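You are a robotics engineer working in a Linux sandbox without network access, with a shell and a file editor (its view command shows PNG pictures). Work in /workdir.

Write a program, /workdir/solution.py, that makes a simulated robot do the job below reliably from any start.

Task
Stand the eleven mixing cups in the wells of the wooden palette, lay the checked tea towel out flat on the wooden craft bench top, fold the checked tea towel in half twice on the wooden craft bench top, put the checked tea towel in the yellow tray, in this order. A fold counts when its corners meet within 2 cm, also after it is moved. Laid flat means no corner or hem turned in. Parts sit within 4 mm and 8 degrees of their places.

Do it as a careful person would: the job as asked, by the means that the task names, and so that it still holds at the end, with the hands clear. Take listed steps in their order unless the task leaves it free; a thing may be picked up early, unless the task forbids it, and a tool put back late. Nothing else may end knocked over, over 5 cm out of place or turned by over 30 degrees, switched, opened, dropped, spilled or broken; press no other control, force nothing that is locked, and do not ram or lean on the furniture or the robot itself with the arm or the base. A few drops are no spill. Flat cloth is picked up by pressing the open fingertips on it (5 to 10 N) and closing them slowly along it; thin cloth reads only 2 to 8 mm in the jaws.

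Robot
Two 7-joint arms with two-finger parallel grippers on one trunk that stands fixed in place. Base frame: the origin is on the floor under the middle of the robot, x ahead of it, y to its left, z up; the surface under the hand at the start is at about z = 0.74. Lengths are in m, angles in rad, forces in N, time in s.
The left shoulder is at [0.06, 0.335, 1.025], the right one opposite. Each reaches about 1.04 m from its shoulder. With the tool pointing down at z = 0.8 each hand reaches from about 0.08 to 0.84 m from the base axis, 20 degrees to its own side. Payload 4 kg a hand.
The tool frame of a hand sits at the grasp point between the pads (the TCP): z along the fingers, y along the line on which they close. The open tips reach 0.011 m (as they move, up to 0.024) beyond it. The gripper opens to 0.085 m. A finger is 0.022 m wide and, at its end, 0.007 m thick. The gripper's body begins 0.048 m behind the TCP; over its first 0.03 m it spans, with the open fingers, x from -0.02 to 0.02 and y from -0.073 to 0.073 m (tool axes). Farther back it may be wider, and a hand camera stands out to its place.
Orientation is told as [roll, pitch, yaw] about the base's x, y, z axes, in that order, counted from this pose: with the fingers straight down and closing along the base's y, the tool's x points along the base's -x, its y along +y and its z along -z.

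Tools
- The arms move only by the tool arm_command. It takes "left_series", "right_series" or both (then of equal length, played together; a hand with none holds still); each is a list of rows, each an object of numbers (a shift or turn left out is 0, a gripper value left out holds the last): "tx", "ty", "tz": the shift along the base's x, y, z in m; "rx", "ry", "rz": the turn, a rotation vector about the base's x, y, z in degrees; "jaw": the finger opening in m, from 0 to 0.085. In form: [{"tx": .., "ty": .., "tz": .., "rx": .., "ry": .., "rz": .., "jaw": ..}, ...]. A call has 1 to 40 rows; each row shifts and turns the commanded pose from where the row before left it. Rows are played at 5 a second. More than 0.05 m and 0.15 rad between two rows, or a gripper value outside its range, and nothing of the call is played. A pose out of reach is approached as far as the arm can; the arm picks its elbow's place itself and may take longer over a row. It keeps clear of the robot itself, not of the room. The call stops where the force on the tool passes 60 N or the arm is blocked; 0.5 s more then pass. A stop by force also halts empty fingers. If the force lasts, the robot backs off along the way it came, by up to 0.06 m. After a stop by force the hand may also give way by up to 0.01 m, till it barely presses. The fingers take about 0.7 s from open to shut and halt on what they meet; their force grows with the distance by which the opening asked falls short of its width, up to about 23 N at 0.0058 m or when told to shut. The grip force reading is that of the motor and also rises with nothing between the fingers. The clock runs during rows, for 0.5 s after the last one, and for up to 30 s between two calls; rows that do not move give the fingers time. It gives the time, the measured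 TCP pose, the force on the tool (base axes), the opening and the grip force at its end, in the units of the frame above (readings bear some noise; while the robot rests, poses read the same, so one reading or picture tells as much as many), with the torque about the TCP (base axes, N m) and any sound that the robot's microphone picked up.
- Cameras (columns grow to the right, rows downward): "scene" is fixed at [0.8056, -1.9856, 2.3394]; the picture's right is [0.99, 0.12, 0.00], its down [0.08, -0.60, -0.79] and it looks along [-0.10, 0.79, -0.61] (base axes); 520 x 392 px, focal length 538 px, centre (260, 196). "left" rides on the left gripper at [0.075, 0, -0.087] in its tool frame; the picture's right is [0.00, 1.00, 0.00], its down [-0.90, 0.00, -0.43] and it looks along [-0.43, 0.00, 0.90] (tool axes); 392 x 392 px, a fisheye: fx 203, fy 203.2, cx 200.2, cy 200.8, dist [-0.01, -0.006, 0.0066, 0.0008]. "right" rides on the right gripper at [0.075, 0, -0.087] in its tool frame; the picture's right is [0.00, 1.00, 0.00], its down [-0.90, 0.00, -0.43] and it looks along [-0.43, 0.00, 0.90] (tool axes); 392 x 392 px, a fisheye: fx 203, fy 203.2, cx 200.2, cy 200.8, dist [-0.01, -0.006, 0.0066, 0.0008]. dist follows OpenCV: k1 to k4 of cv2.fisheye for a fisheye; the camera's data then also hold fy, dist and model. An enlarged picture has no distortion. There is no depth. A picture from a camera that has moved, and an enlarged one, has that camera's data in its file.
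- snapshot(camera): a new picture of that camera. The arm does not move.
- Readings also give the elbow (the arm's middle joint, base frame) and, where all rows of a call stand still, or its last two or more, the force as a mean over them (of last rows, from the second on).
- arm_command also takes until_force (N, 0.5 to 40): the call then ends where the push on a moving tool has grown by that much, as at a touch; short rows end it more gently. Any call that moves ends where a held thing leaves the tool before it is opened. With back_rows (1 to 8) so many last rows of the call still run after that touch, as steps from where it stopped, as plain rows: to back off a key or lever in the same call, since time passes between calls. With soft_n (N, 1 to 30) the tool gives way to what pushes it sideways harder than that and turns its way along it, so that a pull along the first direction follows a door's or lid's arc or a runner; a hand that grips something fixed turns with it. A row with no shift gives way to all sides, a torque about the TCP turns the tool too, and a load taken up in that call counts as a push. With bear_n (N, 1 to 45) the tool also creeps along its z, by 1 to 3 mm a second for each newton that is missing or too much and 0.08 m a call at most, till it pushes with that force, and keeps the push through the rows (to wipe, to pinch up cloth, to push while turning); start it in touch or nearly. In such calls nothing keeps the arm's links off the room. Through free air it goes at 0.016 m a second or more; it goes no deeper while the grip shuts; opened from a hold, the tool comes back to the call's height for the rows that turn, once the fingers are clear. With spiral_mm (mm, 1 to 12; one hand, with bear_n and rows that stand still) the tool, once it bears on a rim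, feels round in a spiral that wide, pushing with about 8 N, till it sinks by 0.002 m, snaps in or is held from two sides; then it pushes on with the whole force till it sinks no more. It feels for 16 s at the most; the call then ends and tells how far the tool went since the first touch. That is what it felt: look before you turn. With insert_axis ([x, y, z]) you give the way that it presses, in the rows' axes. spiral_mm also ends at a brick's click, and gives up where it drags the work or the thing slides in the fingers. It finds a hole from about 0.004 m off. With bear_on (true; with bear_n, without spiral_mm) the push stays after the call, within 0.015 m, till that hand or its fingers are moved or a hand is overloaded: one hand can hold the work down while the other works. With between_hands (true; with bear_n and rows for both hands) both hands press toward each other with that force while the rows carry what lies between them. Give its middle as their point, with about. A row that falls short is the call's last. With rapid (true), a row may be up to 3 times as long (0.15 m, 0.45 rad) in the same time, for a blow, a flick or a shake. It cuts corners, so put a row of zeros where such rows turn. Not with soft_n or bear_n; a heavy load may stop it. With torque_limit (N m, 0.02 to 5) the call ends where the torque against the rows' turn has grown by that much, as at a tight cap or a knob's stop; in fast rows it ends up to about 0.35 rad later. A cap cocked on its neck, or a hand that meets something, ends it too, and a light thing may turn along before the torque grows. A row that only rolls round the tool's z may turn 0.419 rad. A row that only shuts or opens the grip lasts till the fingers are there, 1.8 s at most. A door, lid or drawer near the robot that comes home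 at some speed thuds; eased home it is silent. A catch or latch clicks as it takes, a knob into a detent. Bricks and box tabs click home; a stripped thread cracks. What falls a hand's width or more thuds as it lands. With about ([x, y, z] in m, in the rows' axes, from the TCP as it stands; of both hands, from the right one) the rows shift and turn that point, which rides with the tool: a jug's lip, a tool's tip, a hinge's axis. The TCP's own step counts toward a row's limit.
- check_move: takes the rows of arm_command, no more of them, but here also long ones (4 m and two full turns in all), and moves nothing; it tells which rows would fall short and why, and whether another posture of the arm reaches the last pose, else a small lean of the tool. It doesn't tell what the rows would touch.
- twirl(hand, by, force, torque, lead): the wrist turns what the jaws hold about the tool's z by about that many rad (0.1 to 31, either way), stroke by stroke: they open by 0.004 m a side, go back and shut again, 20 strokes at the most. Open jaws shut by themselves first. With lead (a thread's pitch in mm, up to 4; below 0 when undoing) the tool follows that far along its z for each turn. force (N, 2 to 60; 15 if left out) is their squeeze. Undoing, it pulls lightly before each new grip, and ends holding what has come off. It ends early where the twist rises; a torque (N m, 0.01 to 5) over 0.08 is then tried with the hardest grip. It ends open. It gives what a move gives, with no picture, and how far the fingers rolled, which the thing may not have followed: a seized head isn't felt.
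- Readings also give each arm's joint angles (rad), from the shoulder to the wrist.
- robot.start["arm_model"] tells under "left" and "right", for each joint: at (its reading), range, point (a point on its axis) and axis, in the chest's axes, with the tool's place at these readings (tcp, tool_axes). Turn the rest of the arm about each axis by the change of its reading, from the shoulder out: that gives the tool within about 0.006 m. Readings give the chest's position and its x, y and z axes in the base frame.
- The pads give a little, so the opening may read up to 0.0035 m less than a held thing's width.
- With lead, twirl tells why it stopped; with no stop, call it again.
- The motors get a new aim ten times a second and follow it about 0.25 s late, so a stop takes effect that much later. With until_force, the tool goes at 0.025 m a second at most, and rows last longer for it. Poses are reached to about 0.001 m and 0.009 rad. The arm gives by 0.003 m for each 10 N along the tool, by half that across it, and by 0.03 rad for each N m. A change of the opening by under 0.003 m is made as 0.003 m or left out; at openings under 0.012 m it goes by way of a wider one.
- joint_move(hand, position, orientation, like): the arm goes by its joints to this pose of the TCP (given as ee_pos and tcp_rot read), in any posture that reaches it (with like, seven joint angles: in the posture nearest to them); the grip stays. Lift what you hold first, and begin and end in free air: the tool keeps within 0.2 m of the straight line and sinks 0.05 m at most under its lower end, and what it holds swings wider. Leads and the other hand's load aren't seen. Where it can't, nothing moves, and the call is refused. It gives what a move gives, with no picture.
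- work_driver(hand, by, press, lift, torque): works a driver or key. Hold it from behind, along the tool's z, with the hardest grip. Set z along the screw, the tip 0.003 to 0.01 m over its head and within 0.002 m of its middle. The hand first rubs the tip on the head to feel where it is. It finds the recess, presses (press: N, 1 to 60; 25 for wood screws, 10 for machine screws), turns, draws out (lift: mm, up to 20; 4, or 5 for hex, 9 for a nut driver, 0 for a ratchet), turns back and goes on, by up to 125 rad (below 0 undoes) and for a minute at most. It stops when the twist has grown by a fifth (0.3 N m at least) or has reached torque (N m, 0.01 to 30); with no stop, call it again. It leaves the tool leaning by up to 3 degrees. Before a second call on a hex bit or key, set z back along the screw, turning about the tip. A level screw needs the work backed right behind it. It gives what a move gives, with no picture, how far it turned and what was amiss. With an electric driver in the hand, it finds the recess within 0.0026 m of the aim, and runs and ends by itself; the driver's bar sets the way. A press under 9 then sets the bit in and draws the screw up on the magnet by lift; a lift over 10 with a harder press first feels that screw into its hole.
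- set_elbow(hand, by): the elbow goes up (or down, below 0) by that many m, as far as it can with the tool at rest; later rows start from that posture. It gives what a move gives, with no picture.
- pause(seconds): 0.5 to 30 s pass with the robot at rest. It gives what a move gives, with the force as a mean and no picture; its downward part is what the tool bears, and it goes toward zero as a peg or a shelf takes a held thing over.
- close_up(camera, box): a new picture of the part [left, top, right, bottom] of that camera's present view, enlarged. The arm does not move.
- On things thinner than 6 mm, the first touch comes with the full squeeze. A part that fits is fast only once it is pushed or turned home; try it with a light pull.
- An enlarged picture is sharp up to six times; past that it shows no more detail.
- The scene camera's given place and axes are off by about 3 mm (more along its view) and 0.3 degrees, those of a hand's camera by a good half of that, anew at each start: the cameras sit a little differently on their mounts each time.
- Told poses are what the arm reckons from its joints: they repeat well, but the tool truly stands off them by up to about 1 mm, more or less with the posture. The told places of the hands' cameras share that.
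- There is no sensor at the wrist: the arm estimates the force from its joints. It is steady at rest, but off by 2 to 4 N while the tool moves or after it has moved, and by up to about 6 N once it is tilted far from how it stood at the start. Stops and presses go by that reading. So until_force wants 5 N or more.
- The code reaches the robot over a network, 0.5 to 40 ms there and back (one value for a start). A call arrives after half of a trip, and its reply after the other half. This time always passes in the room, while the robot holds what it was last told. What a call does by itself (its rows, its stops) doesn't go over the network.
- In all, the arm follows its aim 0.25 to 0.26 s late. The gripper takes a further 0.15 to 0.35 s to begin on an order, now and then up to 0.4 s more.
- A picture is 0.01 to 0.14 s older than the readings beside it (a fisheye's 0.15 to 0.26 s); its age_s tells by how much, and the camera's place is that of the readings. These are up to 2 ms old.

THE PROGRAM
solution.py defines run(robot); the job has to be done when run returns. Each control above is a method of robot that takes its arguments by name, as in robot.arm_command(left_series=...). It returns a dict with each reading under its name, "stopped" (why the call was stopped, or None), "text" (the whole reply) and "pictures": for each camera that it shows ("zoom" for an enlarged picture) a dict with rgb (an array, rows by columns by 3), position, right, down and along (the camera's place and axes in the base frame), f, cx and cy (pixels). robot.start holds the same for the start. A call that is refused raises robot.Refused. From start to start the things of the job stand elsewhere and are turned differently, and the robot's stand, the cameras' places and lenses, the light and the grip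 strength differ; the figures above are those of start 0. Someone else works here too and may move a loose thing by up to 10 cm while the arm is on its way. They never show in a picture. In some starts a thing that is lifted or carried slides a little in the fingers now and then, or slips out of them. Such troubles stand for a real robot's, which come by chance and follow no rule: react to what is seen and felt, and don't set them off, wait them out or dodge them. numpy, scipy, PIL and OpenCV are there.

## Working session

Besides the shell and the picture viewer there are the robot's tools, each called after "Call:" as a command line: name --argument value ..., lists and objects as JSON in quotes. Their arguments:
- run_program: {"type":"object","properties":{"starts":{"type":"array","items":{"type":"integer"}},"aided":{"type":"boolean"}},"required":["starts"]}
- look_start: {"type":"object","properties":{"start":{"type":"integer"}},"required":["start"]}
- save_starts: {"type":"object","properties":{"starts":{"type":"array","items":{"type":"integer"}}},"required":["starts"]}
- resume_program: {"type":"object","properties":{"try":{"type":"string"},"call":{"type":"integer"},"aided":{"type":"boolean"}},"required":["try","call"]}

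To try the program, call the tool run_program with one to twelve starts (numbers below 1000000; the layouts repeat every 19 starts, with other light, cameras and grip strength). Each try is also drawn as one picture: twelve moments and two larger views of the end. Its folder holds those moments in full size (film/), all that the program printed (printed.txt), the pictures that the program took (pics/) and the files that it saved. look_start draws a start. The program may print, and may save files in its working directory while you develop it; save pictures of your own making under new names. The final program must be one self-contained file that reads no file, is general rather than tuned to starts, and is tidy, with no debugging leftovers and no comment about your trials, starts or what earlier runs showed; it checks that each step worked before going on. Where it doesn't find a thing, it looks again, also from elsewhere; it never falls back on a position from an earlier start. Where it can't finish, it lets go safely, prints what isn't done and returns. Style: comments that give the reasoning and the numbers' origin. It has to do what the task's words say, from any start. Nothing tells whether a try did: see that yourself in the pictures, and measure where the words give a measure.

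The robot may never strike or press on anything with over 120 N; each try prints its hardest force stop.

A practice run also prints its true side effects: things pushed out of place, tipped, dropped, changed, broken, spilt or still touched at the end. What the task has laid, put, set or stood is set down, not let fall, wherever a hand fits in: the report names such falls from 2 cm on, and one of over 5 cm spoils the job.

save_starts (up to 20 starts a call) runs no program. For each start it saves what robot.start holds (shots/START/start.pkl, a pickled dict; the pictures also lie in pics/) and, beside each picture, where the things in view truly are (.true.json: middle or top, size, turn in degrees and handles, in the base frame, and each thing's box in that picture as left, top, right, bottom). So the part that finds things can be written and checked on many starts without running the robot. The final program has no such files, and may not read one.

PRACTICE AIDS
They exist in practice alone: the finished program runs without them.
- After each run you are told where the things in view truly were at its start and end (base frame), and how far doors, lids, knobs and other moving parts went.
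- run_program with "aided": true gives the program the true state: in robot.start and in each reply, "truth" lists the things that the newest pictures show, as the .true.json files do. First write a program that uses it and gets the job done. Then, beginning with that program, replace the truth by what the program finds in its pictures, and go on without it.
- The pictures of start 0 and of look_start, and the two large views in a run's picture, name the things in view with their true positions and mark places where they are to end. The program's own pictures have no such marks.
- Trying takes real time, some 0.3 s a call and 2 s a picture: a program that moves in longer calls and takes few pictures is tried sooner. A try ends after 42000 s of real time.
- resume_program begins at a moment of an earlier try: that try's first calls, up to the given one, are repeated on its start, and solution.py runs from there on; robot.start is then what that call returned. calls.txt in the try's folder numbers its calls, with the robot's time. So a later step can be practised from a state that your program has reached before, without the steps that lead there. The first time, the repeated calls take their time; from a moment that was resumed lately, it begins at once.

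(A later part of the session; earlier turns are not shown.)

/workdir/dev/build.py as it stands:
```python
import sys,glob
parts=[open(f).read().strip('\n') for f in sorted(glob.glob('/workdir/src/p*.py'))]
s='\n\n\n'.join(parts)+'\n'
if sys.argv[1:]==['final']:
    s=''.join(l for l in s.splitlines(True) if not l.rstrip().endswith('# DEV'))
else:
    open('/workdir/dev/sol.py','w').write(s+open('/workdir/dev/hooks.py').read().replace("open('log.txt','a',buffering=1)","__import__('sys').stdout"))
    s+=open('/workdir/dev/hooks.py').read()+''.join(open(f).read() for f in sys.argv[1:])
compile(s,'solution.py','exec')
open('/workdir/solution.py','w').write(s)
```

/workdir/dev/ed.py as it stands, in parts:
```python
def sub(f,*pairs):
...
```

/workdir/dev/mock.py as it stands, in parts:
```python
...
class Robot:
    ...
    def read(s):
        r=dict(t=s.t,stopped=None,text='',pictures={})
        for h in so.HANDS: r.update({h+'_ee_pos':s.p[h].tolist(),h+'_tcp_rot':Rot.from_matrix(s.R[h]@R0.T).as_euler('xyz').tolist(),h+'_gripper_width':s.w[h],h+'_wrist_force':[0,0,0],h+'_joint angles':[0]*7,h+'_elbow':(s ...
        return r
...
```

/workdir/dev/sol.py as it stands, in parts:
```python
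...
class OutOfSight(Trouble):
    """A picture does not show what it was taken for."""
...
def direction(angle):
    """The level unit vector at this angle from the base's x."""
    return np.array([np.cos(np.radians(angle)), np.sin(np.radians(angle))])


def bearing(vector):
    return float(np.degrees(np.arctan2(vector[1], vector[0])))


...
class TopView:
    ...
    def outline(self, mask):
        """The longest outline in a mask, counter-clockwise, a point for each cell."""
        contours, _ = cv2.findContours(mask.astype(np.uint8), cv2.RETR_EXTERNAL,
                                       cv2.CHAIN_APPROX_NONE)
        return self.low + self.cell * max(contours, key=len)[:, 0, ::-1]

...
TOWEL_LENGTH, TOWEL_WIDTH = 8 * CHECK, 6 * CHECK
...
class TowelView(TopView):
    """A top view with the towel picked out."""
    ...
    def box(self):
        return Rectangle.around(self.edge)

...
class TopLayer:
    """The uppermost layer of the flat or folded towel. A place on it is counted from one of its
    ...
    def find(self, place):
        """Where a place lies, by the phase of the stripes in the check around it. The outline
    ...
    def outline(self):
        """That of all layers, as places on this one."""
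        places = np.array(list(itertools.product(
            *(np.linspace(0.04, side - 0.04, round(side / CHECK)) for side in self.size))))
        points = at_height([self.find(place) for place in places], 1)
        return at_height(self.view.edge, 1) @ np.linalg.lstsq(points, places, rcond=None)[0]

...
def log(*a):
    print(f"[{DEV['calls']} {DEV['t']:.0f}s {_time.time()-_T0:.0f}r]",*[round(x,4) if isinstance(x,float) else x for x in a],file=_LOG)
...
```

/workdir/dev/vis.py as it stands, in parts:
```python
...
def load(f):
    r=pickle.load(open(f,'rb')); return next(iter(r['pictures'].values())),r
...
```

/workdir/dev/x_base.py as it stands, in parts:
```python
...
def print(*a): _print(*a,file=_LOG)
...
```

```bash
cd /workdir && cat > dev/fold1.py <<'EOF'
import re,glob,sys,numpy as np
rows=[]
for f in sorted(glob.glob('runs/*/log.txt')):
    if int(f[5:8])<int(sys.argv[1]): continue
    L=open(f).read().split('\n')
    for i,l in enumerate(L):
        if '== fold 1' not in l: continue
        def C(l):
            m=re.search(r'(\[\[.*?\]\])',l); return np.array(eval(m.group(1)))*1000
        try:
            flat=C(next(x for x in L[i::-1] if 'TRUE' in x))
            after=[x for x in L[i:i+14] if 'TRUE' in x]
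            hang,laid=C(after[0]),C(after[2])
        except Exception as e: continue
        P=flat[:,:2]; s=np.linalg.norm(np.roll(P,-1,0)-P,axis=1); k=int(np.argmax(s[:2]))
        P=np.roll(P,-k,0); H=np.roll(hang,-k,0); Q=np.roll(laid,-k,0)
        lo=(P[1]-P[0]+P[2]-P[3]); sh=(P[3]-P[0]+P[2]-P[1]); lo/=np.linalg.norm(lo); sh/=np.linalg.norm(sh)
        shear=390*lo@sh   # corner 1 lies this much further along the short axis than corner 0
        def offs(Q,u):
            a=(Q[3]-Q[0]+Q[2]-Q[1]); a/=np.linalg.norm(a)
            return [round((Q[1]-Q[0])@a),round((Q[2]-Q[3])@a)],[round((Q[1]-Q[0])[u]),round((Q[2]-Q[3])[u])]
        top=np.sign((Q[1]-Q[0]+Q[2]-Q[3])[2])
        g=max(np.linalg.norm(Q[1]-Q[0]),np.linalg.norm(Q[2]-Q[3]))
        hv,hu=offs(H,2); lv,lu=offs(Q,0)
        print(f[5:17],l.split('fold 1')[1].replace('array','')[:22].ljust(22),'shear %4.0f'%shear,'hang side',hv,'len',hu,'| laid side',lv,'len(top-bottom)',[int(top*v) for v in lu],'gap %.0f'%g)
        rows.append((shear,np.mean(hv),np.mean(lv),top*np.mean(lu),g))
R=np.array(rows); print(len(R)); print(np.corrcoef(R[:,:3].T).round(2)); print(R.std(0).round(1),R.mean(0).round(1),np.percentile(R[:,4],[25,50,75,90])); print(np.polyfit(R[:,0],R[:,2],1))
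EOF
python3 dev/fold1.py 30 | tail -70
```

```text
036_start648  -89 [ 0. -1.]         shear   -4 hang side [14, 11] len [0, 10] | laid side [12, 7] len(top-bottom) [-3, 0] gap 12
036_start649  -90 [-1.  1.]         shear    1 hang side [0, 6] len [-5, -5] | laid side [2, 10] len(top-bottom) [2, 2] gap 12
036_start653  -89 [ 2. -0.]         shear    2 hang side [0, 14] len [-2, -3] | laid side [-5, 2] len(top-bottom) [-1, -1] gap 5
036_start653  -90 [ 1. -3.]         shear   -1 hang side [-1, 5] len [9, 3] | laid side [1, -2] len(top-bottom) [7, -1] gap 8
036_start654  -90 [-1. -2.]         shear    7 hang side [12, 5] len [-1, -5] | laid side [8, 12] len(top-bottom) [1, 0] gap 13
036_start654  -90 [-1. -4.]         shear    4 hang side [1, 3] len [6, 3] | laid side [3, -2] len(top-bottom) [0, -3] gap 5
036_start656  -90 [-0.  0.]         shear   -0 hang side [4, 13] len [-7, -2] | laid side [2, 8] len(top-bottom) [4, -2] gap 8
036_start656  2 [ 0. -3.]           shear    8 hang side [11, 15] len [-1, 5] | laid side [9, 8] len(top-bottom) [-5, 0] gap 11
036_start656  89 [ 2. -3.]          shear    9 hang side [3, 21] len [-4, -2] | laid side [-1, 9] len(top-bottom) [2, -2] gap 9
036_start657  90 [ 1. -2.]          shear   -2 hang side [4, 1] len [1, -6] | laid side [-3, 2] len(top-bottom) [-5, 3] gap 6
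036_start657  -90 [-1. -1.]         shear    5 hang side [6, 16] len [2, 2] | laid side [7, 7] len(top-bottom) [-2, 0] gap 9
036_start658  -90 [ 1. -2.]         shear   -1 hang side [-2, 2] len [4, 3] | laid side [-1, -1] len(top-bottom) [0, -2] gap 5
036_start658  -1 [ 1. -1.]          shear    3 hang side [6, 12] len [3, 2] | laid side [5, 6] len(top-bottom) [0, 0] gap 7
036_start659  89 [-2.  1.]          shear   -5 hang side [-2, -5] len [3, 2] | laid side [0, -2] len(top-bottom) [-8, -5] gap 9
036_start661  -90 [-4.  2.]         shear   -5 hang side [-5, -2] len [-4, -4] | laid side [-1, 0] len(top-bottom) [1, 1] gap 2
036_start662  -90 [ 0. -4.]         shear   -4 hang side [-6, 2] len [4, 3] | laid side [0, 0] len(top-bottom) [-5, -4] gap 5
036_start662  -90 [-2. -0.]         shear    5 hang side [7, 6] len [5, 6] | laid side [8, 1] len(top-bottom) [-5, -6] gap 9
036_start663  -90 [-1.  2.]         shear    2 hang side [-6, 4] len [6, 2] | laid side [-1, -2] len(top-bottom) [-2, -8] gap 8
036_start663  -90 [-1. -0.]         shear   14 hang side [8, 14] len [4, 0] | laid side [7, 19] len(top-bottom) [-7, -18] gap 27
041_start654  -89 [-2. -3.]         shear    7 hang side [11, 8] len [0, -4] | laid side [7, 12] len(top-bottom) [0, 1] gap 13
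042_start654  -89 [-2. -3.]         shear    7 hang side [10, 7] len [-1, -7] | laid side [6, 12] len(top-bottom) [1, -2] gap 13
043_start654  -89 [-2. -2.]         shear    7 hang side [11, 9] len [-1, -6] | laid side [8, 12] len(top-bottom) [0, -1] gap 13
044_start654  -89 [-2. -2.]         shear    7 hang side [17, 9] len [-2, -5] | laid side [6, 12] len(top-bottom) [0, 2] gap 13
045_start654  -89 [-2. -3.]         shear    7 hang side [13, 7] len [-1, -5] | laid side [8, 12] len(top-bottom) [1, 2] gap 13
046_start654  -89 [-2. -3.]         shear    7 hang side [16, 9] len [0, -6] | laid side [6, 12] len(top-bottom) [1, 1] gap 13
047_start654  -89 [-2. -3.]         shear    7 hang side [15, 9] len [-1, -6] | laid side [7, 12] len(top-bottom) [1, 2] gap 13
048_start654  -89 [-2. -3.]         shear    7 hang side [10, 11] len [-1, -6] | laid side [7, 12] len(top-bottom) [1, -2] gap 13
050_start654  -89 [-2. -2.]         shear    7 hang side [15, 11] len [-2, -6] | laid side [8, 12] len(top-bottom) [0, 1] gap 13
051_start654  -89 [-2. -3.]         shear    7 hang side [16, 8] len [-1, -7] | laid side [8, 12] len(top-bottom) [0, -1] gap 13
053_start654  -89 [-2. -2.]         shear    7 hang side [7, 8] len [-1, -5] | laid side [7, 12] len(top-bottom) [1, 0] gap 13
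054_start654  -89 [-3. -3.]         shear    7 hang side [11, 10] len [0, -6] | laid side [6, 17] len(top-bottom) [0, 1] gap 18
061_start614  -8 [-5. 25.] [ 0.5642 shear  -24 hang side [-33, -51] len [-5, -109] | laid side [-17, -71] len(top-bottom) [-13, 111] gap 131
061_start614  -5 [-0. -4.] [ 0.5642 shear    9 hang side [-2, 4] len [1, -5] | laid side [-3, 13] len(top-bottom) [1, -2] gap 13
061_start619  5 [ 5. -4.] [ 0.5642  shear   -6 hang side [10, 8] len [-7, -1] | laid side [14, 1] len(top-bottom) [-8, -4] gap 28
061_start666  1 [-1. -6.] [ 0.5642  shear   15 hang side [17, 12] len [2, -1] | laid side [8, 10] len(top-bottom) [8, 0] gap 12
061_start667  1 [2. 0.] [ 0.5642 -0 shear    6 hang side [27, 3] len [-1, -7] | laid side [29, 9] len(top-bottom) [4, -8] gap 32
061_start669  0 [0. 1.] [ 0.5656 -0 shear    1 hang side [-2, 7] len [-2, -5] | laid side [3, 5] len(top-bottom) [0, 1] gap 5
061_start670  -5 [  0. -11.] [ 0.56 shear    7 hang side [22, 3] len [-5, -3] | laid side [27, 6] len(top-bottom) [-3, -13] gap 28
061_start671  -7 [-1. -3.] [ 0.5649 shear    9 hang side [32, 12] len [-2, -3] | laid side [27, 9] len(top-bottom) [-1, 0] gap 30
061_start673  5 [-4.  3.] [ 0.5642  shear   18 hang side [26, 9] len [-4, -5] | laid side [8, 15] len(top-bottom) [-2, 1] gap 21
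061_start674  3 [ 2. -1.] [ 0.5642  shear    3 hang side [24, 0] len [-12, -4] | laid side [26, 2] len(top-bottom) [-26, -3] gap 39
061_start674  -1 [ 1. -1.] [ 0.5642 shear   10 hang side [7, 10] len [4, -1] | laid side [8, 8] len(top-bottom) [-7, -7] gap 16
061_start676  1 [-0.  2.] [ 0.5642  shear   12 hang side [12, 1] len [-1, -14] | laid side [7, 8] len(top-bottom) [-6, 3] gap 19
061_start681  -10 [-5. 18.] [ 0.564 shear   11 hang side [-17, -63] len [2, -84] | laid side [-20, -61] len(top-bottom) [17, -111] gap 125
061_start683  1 [2. 0.] [ 0.5642 -0 shear   -1 hang side [-6, 3] len [6, 1] | laid side [-3, 1] len(top-bottom) [-4, -6] gap 6
45
[[1.   0.54 0.52]
 [0.54 1.   0.97]
 [0.52 0.97 1.  ]]
[ 6.8 11.6 11.4 10.8 24.9] [ 4.2  5.9  4.8 -1.6 18.6] [ 8.24621125 13.         15.84297952 28.86643679]
[0.8627924  1.18720783]
```

```bash
cd /workdir && cat dev/ed.py dev/hooks.py dev/y3.py dev/y7.py | cut -c1-260; grep -n "def slide_tray" -A48 src/p3*.py; grep -n "class Rectangle" -A48 src/p*.py | cut -d- -f3- | head -60
```

```text
def sub(f,*pairs):
    import glob
    f=glob.glob('/workdir/src/'+f+'*')[0] if not f.startswith('dev') else '/workdir/'+f; s=open(f).read()
    for a,b in zip(pairs[::2],pairs[1::2]):
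        if isinstance(a,tuple):
            assert s.count(a[0])==1,(f,a[0],s.count(a[0])); i=s.index(a[0]); j=s.index(a[1],i+1) if a[1] else len(s); s=s[:i]+b+s[j:]
        else:
            assert s.count(a)==1,(f,a,s.count(a)); s=s.replace(a,b)
    open(f,'w').write(s)
# ---- dev hooks ----
import time as _time, pickle as _pickle
_T0=_time.time(); _LOG=open('log.txt','a',buffering=1); DEV=dict(t=0,calls=0,truth=[],n=0)
np.set_printoptions(precision=4,suppress=True,linewidth=200,legacy='1.25')
def log(*a):
    print(f"[{DEV['calls']} {DEV['t']:.0f}s {_time.time()-_T0:.0f}r]",*[round(x,4) if isinstance(x,float) else x for x in a],file=_LOG)
def dev_call(c,args,r):
    DEV['calls']+=1; DEV['t']=r.get('t',DEV['t'])
    if r.get('truth'): DEV['truth']=r['truth']
    x=[f'{k}: {v}' for k,v in r.items() if 'out of reach' in k or 'fall short' in k or 'sound' in k or 'hear' in k]
    if r.get('left_elbow',[0,0])[1]>max(DEV.get('el',0)+0.02,0.40): DEV['el']=r['left_elbow'][1]; log('  ELBOW y',DEV['el'])
    if r['stopped'] or x and c!='set_elbow': log('  !!',c,(r['stopped'] or '')[:110],*[s[:200] for s in x])
def true_thing(name):
    return next((t for t in DEV['truth'] if name in t['name']),None)
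def log_towel(tag=''):
    t=true_thing('tea towel')
    if t: log('  TRUE',tag,t['own_corners'],t['lies_open'],t['top_z'])
def dump(tag,**data):
    DEV['n']+=1; _pickle.dump(dict(data,truth=DEV['truth']),open(f"d{DEV['n']:03d}_{tag}.pkl",'wb'))
def show(tag,view,lines=(),texts=()):
    DEV['n']+=1; im=view.rgb[...,::-1].copy()
    px=lambda p: np.round((np.asarray(p)[...,:2]-view.low)[...,::-1]/view.cell).astype(np.int32)
    for pts,col in lines: cv2.polylines(im,[px(pts)],False,col,1,cv2.LINE_AA)
    for p,s in texts:
        for col,th in(((0,0,0),3),((255,255,255),1)): cv2.putText(im,s,tuple(int(v) for v in np.minimum(px(p)+4,[im.shape[1]-8*len(s),im.shape[0]-3])),0,0.45,col,th)
    cv2.imwrite(f"v{DEV['n']:03d}_{tag}_{DEV['calls']}.jpg",im)
def scene_shot(arms,p,r=0.3):
    try: scene_shot_(arms,p,r)
    except Exception as e: log('no scene shot',repr(e)[:60])
def scene_shot_(arms,p,r=0.3):
    if 'sc' not in DEV: DEV['sc']=arms.robot.start['pictures'].get('scene') or arms.call('snapshot',camera='scene')['pictures']['scene']
    c=DEV['sc']; u,v=project(c,p); w=c['f']*r/camera_coordinates(c,p)[2]
    rep=arms.call('close_up',camera='scene',box=[float(x) for x in(max(0,u-w*1.3),max(0,v-w),min(520,u+w*1.3),min(392,v+w))])
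    DEV['n']+=1; cv2.imwrite(f"v{DEV['n']:03d}_scene_{DEV['calls']}.jpg",rep['pictures']['zoom']['rgb'][...,::-1])
def hand_shot(arms,h,tag,box=(110,130,290,310)):
    rep=arms.call('close_up',camera=h,box=np.clip(box,0,392).tolist())
    DEV['n']+=1; cv2.imwrite(f"v{DEV['n']:03d}_{tag}_{DEV['calls']}.jpg",rep['pictures']['zoom']['rgb'][...,::-1])
def dev_towel(view,pictures,lane,tag='towel'):
    dump(tag,pictures=pictures,low=view.low,high=view.xy[-1,-1],edge_x=lane.edge_x); DEV['n']-=1
    C=view.corners; t=true_thing('tea towel')
    L=[([k.point+0.02*k.hems[0],k.point,k.point+0.02*k.hems[1]],(0,160,0) if k.real else (0,255,255)) for k in C]
    L+=[([e.point+0.006*e.hems[1] for e in h.ends],(255,128,0)) for h in view.hems]
    if t: L+=[([np.array(q[:2])+0.004*direction(a) for a in range(0,361,45)],(255,0,0)) for q in t['own_corners']]
    show(tag,view,L,[(k.point,f'{k.stripes.count(1)}:{k.misfit:.2f}') for k in C if k.misfit<0.45])
    log('look',[(k.point.round(3).tolist(),k.stripes.count(1),round(k.misfit,2)) for k in C if k.misfit<0.45],'hems',list({(id(h.ends[0])):round(h.length/CHECK,1) for h in view.hems[::-1]}.values())); log_towel()
import os as _os
START=int(__import__('re').findall(r'start(\d+)',_os.getcwd())[0]) if 'start' in _os.getcwd() else -1
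RNG=np.random.default_rng(abs(START))
class OutOfTime(Exception): pass
def dev_budget():
    if _time.time()-_T0>DEV.get('budget',1e9): raise OutOfTime()
def true_cups(): return [t for t in DEV['truth'] if 'mixing' in t['name']]
def dev_true_cup(cup):
    T=sorted(true_cups(),key=lambda t:np.linalg.norm(t['centre']-cup.centre))
    if T: log('  ERR',((cup.centre-T[0]['centre'])*1000).round(1),round(cup.tilt),T[0]['tilt'])
def dev_gap(view,body,box):
    t=true_thing('tea towel'); g=None
    if t:
        C=np.array(t['own_corners']); D=np.linalg.norm(C[:,None]-C,axis=-1)*1000; g=np.sort(D[np.triu_indices(4,1)]).round()[[0,1] if view.share>0.4 else [0,2,5]]
    log('RESULT',g,'share',round(view.share,3),'body',(body*1000).round(),'box',(box*1000).round())
def dev_cups_result(eyes,cups):
    if not DEV['truth']: return log('CUPS done')
    eyes.snapshot('right'); tp=true_thing('palette')
    W=well_centres(Rectangle(np.array(tp['centre'][:2]),tp['yaw'],PALETTE_SIZE) if tp else cups.palette); T=true_cups()
    log('CUPS',len(T),bool(tp),max(np.linalg.norm(t['centre'][:2]-W,axis=1).min() for t in T),sorted({t['centre'][2] for t in T}),max(t['tilt'] for t in T))
def both_shots(arms,tag):
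    for h in HANDS: hand_shot(arms,h,tag,(100,120,300,320))
    log_towel(tag)
OPT=dict(over=[0.03,0.037],depth3=[0.03,0.04],tipw=[0.04,0.055])
def dev_choice(k):
    o=OPT[k]; v=o[RNG.integers(len(o))]
    if len(o)>1: log('  VARIANT',k,v)
    return v

_run=run
def run(robot):
    import traceback
    DEV['budget']=BUDGET
    try:
        _run(robot); log('JOB END')
        while _time.time()-_T0<BUDGET-1800: DEV['towel'].do()
    except OutOfTime: log('END budget')
    except Exception: log('CRASH',traceback.format_exc()); raise
BUDGET=7000

# towel only on the layouts with no cup in the lane (starts >= 600), else the whole job
_run=run
def run(robot):
    import traceback
    DEV['budget']=BUDGET
    try:
        if START>=600 and START%19 in (1,2,4,5,6,8,9,11,16,18):
            eyes=Eyes(Arms(robot))
            for h in HANDS[::-1]: eyes.arms.go_home(h); eyes.balance(h)
            eyes.arms.move({"left": resting_pose("left")}, rapid=True)
            board,view=find_board(eyes)
            DEV['towel']=TowelJob(eyes,board,near_edge(view),set()); DEV['towel'].do()
        else: _run(robot)
        log('DONE')
    except OutOfTime: log('END budget')
    except Exception: log('CRASH',traceback.format_exc()); raise
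BUDGET=3200
122:def slide_tray(eyes, tray, goal):
123-    """Slide the tray on to the rectangle `goal`, and return where it is then seen."""
124-    arms = eyes.arms
125-    for _ in range(5):
126-        grip = wall_grip(tray)
127-        if np.linalg.norm(tray.centre - goal.centre) < 0.012 and abs(grip - wall_grip(goal))[3] < 4:
128-            return tray
129-        arms.move({"left": shifted(grip, z=0.07)}, jaw=0.024, rapid=True)
130-        if follow_tray(eyes, tray) is tray:
131-            arms.move({"left": shifted(grip, z=0.02)})
132-            if arms.move({"left": grip}, until_force=10):
133-                arms.set_jaws(["left"], 0, 0, 0)
134-                if 0.001 < arms.opening("left") < 0.006:
135-                    arms.move({"left": wall_grip(goal)}, step=0.02)
136-                arms.set_jaws(["left"], 0.02)
137-        arms.shift(["left"], z=0.07)
138-        tray, _ = find_tray(eyes, goal.centre)
139-    raise Trouble("the tray did not slide to where it should")
src/p3_bench.py:12:class Rectangle:
    centre: np.ndarray
    angle: float  # of the long side
    size: tuple

    @classmethod
    def around(cls, points):
        centre, size, angle = cv2.minAreaRect(np.asarray(points, np.float32) * 1000)
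        if size[0] < size[1]:
            size, angle = size[::-1], angle + 90
        return cls(np.array(centre) / 1000, wrap(angle, period=180), tuple(np.array(size) / 1000))

    @property
    def axes(self):
        return np.array([direction(self.angle), direction(self.angle + 90)])

    @property
    def corners(self):
        signs = np.array([[-1, -1], [1, -1], [1, 1], [-1, 1]])
        return self.centre + (signs * self.size / 2) @ self.axes

    @property
    def leftward(self):
        """Its axis that is nearest to the base's y, and its length along that."""
        side = np.argmax(np.abs(self.axes[:, 1]))
        return self.axes[side] * np.sign(self.axes[side, 1]), self.size[side]

    def outside(self, xy):
        """How far points lie beyond the sides; negative inside."""
        local = (np.asarray(xy)[..., :2] - self.centre) @ self.axes.T
        return np.max(np.abs(local) - np.array(self.size) / 2, axis=-1)


def board_mask(view):
    """The board has a redness of -0.23, and everything else on the bench none or more."""
    green = opened(view.seen & (view.redness < -0.12) & (view.yellowness > 0.0), 1)
    return largest_part(closed(green, 0.02 / view.cell))


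def tray_mask(view):
    yellow = view.seen & (view.yellowness > TRAY_YELLOWNESS) & (view.redness < 0.4)
    return ndimage.binary_fill_holes(largest_part(opened(yellow, 2)))


def find_rectangle(eyes, hand, name, mask_of, size, z, near=None):
    """Find a coloured rectangle of known size: look, move over what shows of it and look
    again until it shows whole. Where nothing shows, the hand searches its side of the bench."""
    side = SIDE[hand]
    search = [(0.48, 0.33 * side), (0.48, 0.05 * side), (0.62, 0.33 * side), (0.40, 0.45 * side)]
```

```bash
cd /workdir && cat > /tmp/ed1.py <<'EOF'
import sys; sys.path.insert(0,'/workdir/dev')
from ed import sub
sub('p6', '''    @cached_property
    def outer_corners(self):''', '''    def extent(self, axis, across):
        """Where the outline begins and ends along the base's x (axis 0) or y, at a place across it."""
        band = self.edge[np.abs(self.edge[:, 1 - axis] - across) < 0.012, axis]
        if len(band) < 20:
            raise OutOfSight("the towel's outline has a gap")
        return np.array([np.median(band[side * (band - self.centre[axis]) > 0]) for side in (-1, 1)])

    @cached_property
    def outer_corners(self):''',
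'''        """The same layer in a new view, with its corner at the near right."""
        left = view.box.leftward[0]
        return replace(self, view=view, axes=np.array([direction(bearing(left) - 90), left]))''',
'''        """The same layer in a new view, with its corner at the far right."""
        left = view.box.leftward[0]
        return replace(self, view=view, axes=np.array([direction(bearing(left) + 90), left]))''',
'''    def corner_gap(self):''', '''    def least_gap(self):
        """How near the four corners of the once folded towel can come in the second fold, whose
        inner layer gains 8 mm. A lower layer that lies askew shows on one side; where it is
        too short to show, its hem is the mirror image of the top one in the crest."""
        u, v = self.outline().T
        by_hem = (u > 0.005) & (u < 0.04)
        leftward = TOWEL_WIDTH - sum(np.median(v[by_hem & (side * (v - 0.15) > 0)]) for side in (-1, 1))
        offsets = []
        for across in (0.035, TOWEL_WIDTH - 0.035):
            hem, crest = (np.median(u[(np.abs(v - across) < 0.02) & (side * (u - 0.1) > 0)]) for side in (-1, 1))
            mirrored = 2 * crest - TOWEL_LENGTH + 0.006  # the crest takes up 6 mm
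            offsets.append(hem if hem < -0.003 else max(mirrored, 0))
            log('  strip', round(hem * 1000, 1), round(mirrored * 1000, 1), 'leftward', round(leftward * 1000, 1))  # DEV
        return np.hypot(np.abs(offsets).max(), max(abs(leftward), abs(leftward + 0.008)))

    def corner_gap(self):''')
EOF
python3 /tmp/ed1.py; python3 dev/build.py dev/y7.py; cat dev/strips.py | head -30; ls /tmp/packets.pkl; cat dev/packets.py | head -30
```

```text
# fold 1: top minus bottom corner at right and left end (u along x, v along y), hanging and laid
import sys,glob,re,numpy as np
from numpy import array
np.set_printoptions(linewidth=200,suppress=True,legacy='1.25')
def C(l): return np.array(eval(l[l.index('[['):l.index(']]')+2]))
f=lambda a:' '.join(f'{v*1000:3.0f}' for v in a)
for d in sorted(sum((glob.glob(f'/workdir/runs/{r}_*') for r in sys.argv[1:]),[])):
    L=open(d+'/log.txt').read().splitlines()
    for i,l in enumerate(L):
        if '== fold 1' not in l: continue
        try:
            s=C([x for x in L[:i] if 'TRUE' in x][-1])
            R=L[i+1:i+25]; R=R[:next((j for j,x in enumerate(R) if 'RESULT' in x or 'TROUBLE' in x),25)]
            T=[C(x) for x in R if 'TRUE' in x]; P=[eval(x.split('pinched')[1]) for x in R if 'pinched' in x][0]; G=[eval(x.split('ridge')[1]) for x in R if ' ridge ' in x][0]
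            if len(T)<3: continue
        except Exception: continue
        a=(s[1]-s[0]+s[2]-s[3])[:2]; a/=np.linalg.norm(a); b=(s[3]-s[0]+s[2]-s[1])[:2]; b/=np.linalg.norm(b); face=np.sign(a[0]*b[1]-a[1]*b[0])
        def skew(c):
            e=(c[3]+c[2]-c[0]-c[1]); e/=np.linalg.norm(e); return [(c[1]-c[0])@e,(c[2]-c[3])@e]
        e=T[-1]; top=1 if e[[1,2],2].sum()>e[[0,3],2].sum() else -1
        P=sorted(P,key=lambda p:p[1]@b); m=[(s[0]+s[1])[:2]/2,(s[2]+s[3])[:2]/2]
        print(d[-12:].replace('_start','/'),l.split()[0][1:].rjust(3),f'face {face:2.0f} long{"xy"[int(abs(a[1])>0.7)]} lean',[g[3] for g in G],'off',f([(p[1]-q)@a for p,q in zip(P,m)]),'w',' '.join(f'{p[2]*1000:.1f}' for p in P),'| flat',f(skew(s)),'| hang',f(skew(T[0])),'dz',f([T[0][1,2]-T[0][0,2],T[0][2,2]-T[0][3,2]]),'| laid',f(skew(e)),'du',f([e[1,0]-e[0,0],e[2,0]-e[3,0]]),'top',top)
# collect folded views with truth -> /tmp/packets.pkl, and draw them
import sys; sys.path.insert(0,'/workdir/dev')
from sol import *
import pickle,glob
out=[]; seen=set()
for f in sorted(glob.glob('/workdir/runs/0*/d*_towel.pkl')):
    if int(f.split('/')[-2][:3])<12: continue
    d=pickle.load(open(f,'rb')); t=[t for t in d['truth'] if 'tea' in t['name']]
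    if not t or t[0]['top_z']>0.785: continue
    C=np.array(t[0]['own_corners']); D=np.sort(np.linalg.norm(C[:,None]-C,axis=-1)[np.triu_indices(4,1)])
    kind='packet' if D[5]<0.08 else 'strip' if D[1]<0.05 and 0.25<D[2]<0.32 else None
    if not kind or C.tobytes() in seen: continue
    seen.add(C.tobytes()); tray=C[:,2].min()>0.7435
    z=CLOTH_Z+LAYER if kind=='strip' else TRAY_FLOOR_Z+4*LAYER if tray else CLOTH_Z+3*LAYER
    out.append(dict(name=f.split('/')[-2].replace('_start','/')+':'+f.split('/')[-1][1:4],kind=kind,tray=tray,C=C,gap=D[5] if kind=='packet' else D[1],args=([dict(p,cast=p.get('cast',(0,0))) for p in d['pictures']],d['low'],d['high'],d['edge_x'],z)))
pickle.dump(out,open('/tmp/packets.pkl','wb'))
ims=[]
for o in out:
    if o['kind']!='packet' or int(o['name'][:3])<int(sys.argv[1]): continue
    v=TowelView(*o['args']); im=np.zeros((270,230,3),np.uint8); a=v.rgb[:270,:230,::-1]; im[:a.shape[0],:a.shape[1]]=a
    for c in o['C']: cv2.circle(im,tuple(int(x) for x in ((c[:2]-v.low)*1000)[::-1]),2,(255,0,0),1)
    body=np.sqrt(12*np.linalg.eigvalsh(np.cov(v.xy[v.cloth].T)))-sorted(PACKET_SIZE); box=np.sort(v.box.size)-sorted(PACKET_SIZE)
    cv2.putText(im,f"{o['name']}{'T'*int(o['tray'])} g{o['gap']*1000:.0f}",(60,12),0,0.45,(0,255,0),1)
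    cv2.putText(im,f"{(body*1000).round()} {(box*1000).round()}",(10,262),0,0.45,(0,255,0),1); ims.append(im)
ims+=[ims[0]*0]*(-len(ims)%8)
cv2.imwrite('/workdir/view/m.jpg',np.vstack([np.hstack(ims[i:i+8]) for i in range(0,len(ims),8)])); print(len(out),len(ims))ls: cannot access '/tmp/packets.pkl': No such file or directory
```

```bash
cd /workdir && ls runs | wc -l; ls runs/036*/d*_towel.pkl 2>/dev/null | wc -l; du -sh runs; timeout 550 python3 dev/packets.py 99 2>&1 | tail -2; cat > dev/t_strip.py <<'EOF'
import sys; sys.path.insert(0,'/workdir/dev')
from sol import *; import sol
import pickle
M=[]; sol.log=lambda *a: M.append(a)
for o in pickle.load(open('/tmp/packets.pkl','rb')):
    if int(o['name'][:3])<int(sys.argv[1]) or o['kind']!='strip' or o['name'][:3]=='061': continue
    v=TowelView(*o['args']); C=o['C']; CL=[(1,1),(-1,1),(-1,-1),(1,-1)]
    if np.ptp(C[:,1])<0.25: continue
    left=v.box.leftward[0]; far=C[:,0].mean()>v.centre[0]
    axes=np.array([direction(bearing(left)+(90 if far else -90)),left])
    r=[k for k in range(4) if C[k,1]<v.centre[1]]; p=np.array([0.04,0.04])
    T=[TopLayer(v,axes,np.array(c),np.array([TOWEL_LENGTH/2,TOWEL_WIDTH])) for c in CL]
    k=min(r,key=lambda k:np.linalg.norm(T[k].find(p)-p@axes-C[k,:2])+(C[:,2].max()-C[k,2]))
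    M.clear(); g=T[k].least_gap(); d=[(C[b,:2]-C[a,:2])@axes.T*1000 for a,b in ((k,k^1),(3-k,(3-k)^1))]
    print(f"{o['name']:13} true du {d[0][0]:4.0f} {d[1][0]:4.0f} left {-d[0][1]:4.0f} {-d[1][1]:4.0f} | hem/mirror",[m[1:3] for m in M],'left',M[0][-1],f'gap {g*1000:.0f}')
EOF
timeout 500 python3 dev/t_strip.py 19 | awk 'NR%1==0' | head -60
```

```text
184
292
5.2G	runs
          ~~~^^^
IndexError: list index out of range
019/81:005    true du    1   -1 left    8    3 | hem/mirror [(2.0, 6.9), (-0.6, 4.5)] left 3.5 gap 13
026/570:091   true du   -3    0 left    4   -2 | hem/mirror [(-0.5, 6.9), (0.1, 8.0)] left 2.7 gap 13
026/574:060   true du   -2   -0 left   -0    3 | hem/mirror [(1.6, 4.9), (1.1, 3.9)] left -2.3 gap 8
026/578:056   true du   -2    2 left    5   -2 | hem/mirror [(0.3, 9.8), (0.4, 7.9)] left 3.1 gap 15
027/609:012   true du   -4    0 left    2   -1 | hem/mirror [(0.1, 8.9), (-0.2, 6.5)] left 2.5 gap 14
027/612:010   true du   -3    1 left   -2    2 | hem/mirror [(-0.2, 6.1), (0.1, 2.7)] left -3.3 gap 8
027/614:009   true du    3    1 left   11    8 | hem/mirror [(0.8, 9.1), (-0.2, 6.2)] left 9.8 gap 20
027/616:014   true du  -11    1 left   10    1 | hem/mirror [(1.9, 7.9), (-0.7, 6.6)] left 3.4 gap 14
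027/617:015   true du    5    7 left   -2   -2 | hem/mirror [(-0.3, 7.8), (-0.4, 7.7)] left -1.6 gap 10
027/619:011   true du   -2    0 left    3   -3 | hem/mirror [(-0.5, 6.6), (-0.6, 8.4)] left 1.6 gap 13
027/619:017   true du   -2   -1 left    3   -4 | hem/mirror [(0.1, 1.9), (-0.4, 4.0)] left 1.8 gap 11
027/624:013   true du    3   -2 left   -6  -20 | hem/mirror [(1.5, 8.0), (-0.8, 7.4)] left -12.7 gap 15
027/626:016   true du   16   -0 left   11    9 | hem/mirror [(3.5, 6.0), (1.2, 8.4)] left 8.5 gap 19
027/626:022   true du   15    1 left   12    9 | hem/mirror [(3.2, 8.1), (2.0, 7.4)] left 8.7 gap 19
027/633:014   true du   -0    2 left    4    1 | hem/mirror [(-0.5, 7.6), (-0.7, 9.2)] left 1.0 gap 13
036/648:079   true du    3    0 left   12    7 | hem/mirror [(-0.7, 10.5), (0.3, -20.2)] left 9.4 gap 20
036/649:059   true du   -2   -2 left   10    2 | hem/mirror [(1.0, 7.4), (-0.5, 6.6)] left 6.1 gap 16
036/653:064   true du    1    1 left    2   -5 | hem/mirror [(-0.6, 5.4), (0.5, 7.5)] left -1.6 gap 10
036/653:086   true du   -7    1 left    1   -2 | hem/mirror [(-0.2, 5.3), (-0.9, 1.7)] left -4.2 gap 7
036/654:057   true du   -0   -1 left   12    8 | hem/mirror [(1.0, 7.8), (-0.8, 6.0)] left 10.4 gap 20
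036/654:079   true du    3    0 left    2   -3 | hem/mirror [(-0.1, 8.8), (-1.3, -11.1)] left -2.5 gap 10
036/656:058   true du    2   -4 left    8    2 | hem/mirror [(0.9, 8.5), (0.2, 7.0)] left 9.0 gap 19
036/656:074   true du    0    5 left   -8   -9 | hem/mirror [(2.0, 9.8), (1.3, 10.1)] left -4.3 gap 11
036/656:091   true du   -2    2 left    1   -9 | hem/mirror [(0.5, 5.9), (0.5, 9.7)] left -2.7 gap 11
036/657:057   true du   -3    5 left    2   -3 | hem/mirror [(1.3, 7.6), (-0.0, 10.4)] left 2.3 gap 15
036/657:097   true du    2   -0 left    7    7 | hem/mirror [(-0.3, 8.2), (0.9, 6.7)] left 6.5 gap 17
036/658:079   true du    0    2 left   -1   -1 | hem/mirror [(0.4, 3.8), (0.0, 3.0)] left -1.4 gap 8
036/658:098   true du   -0   -0 left    5    6 | hem/mirror [(1.4, 7.2), (1.7, 5.7)] left 4.9 gap 15
036/659:056   true du    8    5 left    0   -2 | hem/mirror [(1.3, 7.5), (-0.9, 7.0)] left -4.4 gap 9
036/661:106   true du   -1   -1 left   -0   -1 | hem/mirror [(0.9, 9.4), (0.7, 9.0)] left 1.3 gap 13
036/662:057   true du    5    4 left   -0   -0 | hem/mirror [(1.1, 7.3), (-0.6, 7.4)] left -2.1 gap 9
036/662:084   true du    5    6 left    8    1 | hem/mirror [(2.0, 6.7), (0.2, 7.1)] left 4.1 gap 14
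036/663:064   true du    8    2 left    2    1 | hem/mirror [(-1.1, 7.8), (0.4, 4.8)] left 1.9 gap 13
036/663:097   true du    7   18 left    7   19 | hem/mirror [(0.7, 8.4), (-0.6, 7.0)] left 4.6 gap 15
041/654:005   true du   -2   -1 left   12    7 | hem/mirror [(-1.6, 11.5), (0.6, -17.3)] left 8.7 gap 20
042/654:002   true du    2   -1 left   12    6 | hem/mirror [(1.0, 7.6), (-1.1, -28.7)] left 10.7 gap 20
043/654:002   true du    1   -0 left   12    8 | hem/mirror [(1.6, 7.4), (-0.9, 6.2)] left 10.6 gap 20
044/654:002   true du   -2    0 left   12    6 | hem/mirror [(0.7, 6.6), (-0.9, 5.5)] left 8.5 gap 18
045/654:002   true du   -2   -1 left   12    8 | hem/mirror [(0.5, 8.1), (-0.9, 5.8)] left 8.6 gap 18
046/654:002   true du   -1   -1 left   12    6 | hem/mirror [(1.3, 7.8), (-1.1, 6.9)] left 8.6 gap 18
047/654:002   true du   -2   -1 left   12    7 | hem/mirror [(0.7, 7.3), (-0.5, 6.9)] left 8.4 gap 18
048/654:002   true du    2   -1 left   12    7 | hem/mirror [(0.9, 7.7), (-0.7, 6.5)] left 10.6 gap 20
050/654:002   true du   -1   -0 left   12    8 | hem/mirror [(0.7, 9.0), (-0.7, 6.2)] left 10.2 gap 20
051/654:002   true du    1   -0 left   12    8 | hem/mirror [(1.5, 7.5), (-0.5, 7.1)] left 10.4 gap 20
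053/654:002   true du   -0   -1 left   12    7 | hem/mirror [(1.2, 7.8), (-0.6, 6.0)] left 10.3 gap 20
054/654:002   true du   -1    0 left   17    6 | hem/mirror [(0.4, 6.0), (-0.5, 6.4)] left 11.1 gap 20
064/614:013   true du   -0    8 left   10    3 | hem/mirror [(-5.8, 13.4), (-1.6, -85.1)] left 8.9 gap 18
065/614:001   true du    1    2 left   10    5 | hem/mirror [(-0.2, 7.5), (0.4, 8.7)] left 5.7 gap 16
070/614:002   true du    8   10 left   -6   -9 | hem/mirror [(1.1, 10.3), (1.0, 10.1)] left -9.4 gap 14
```

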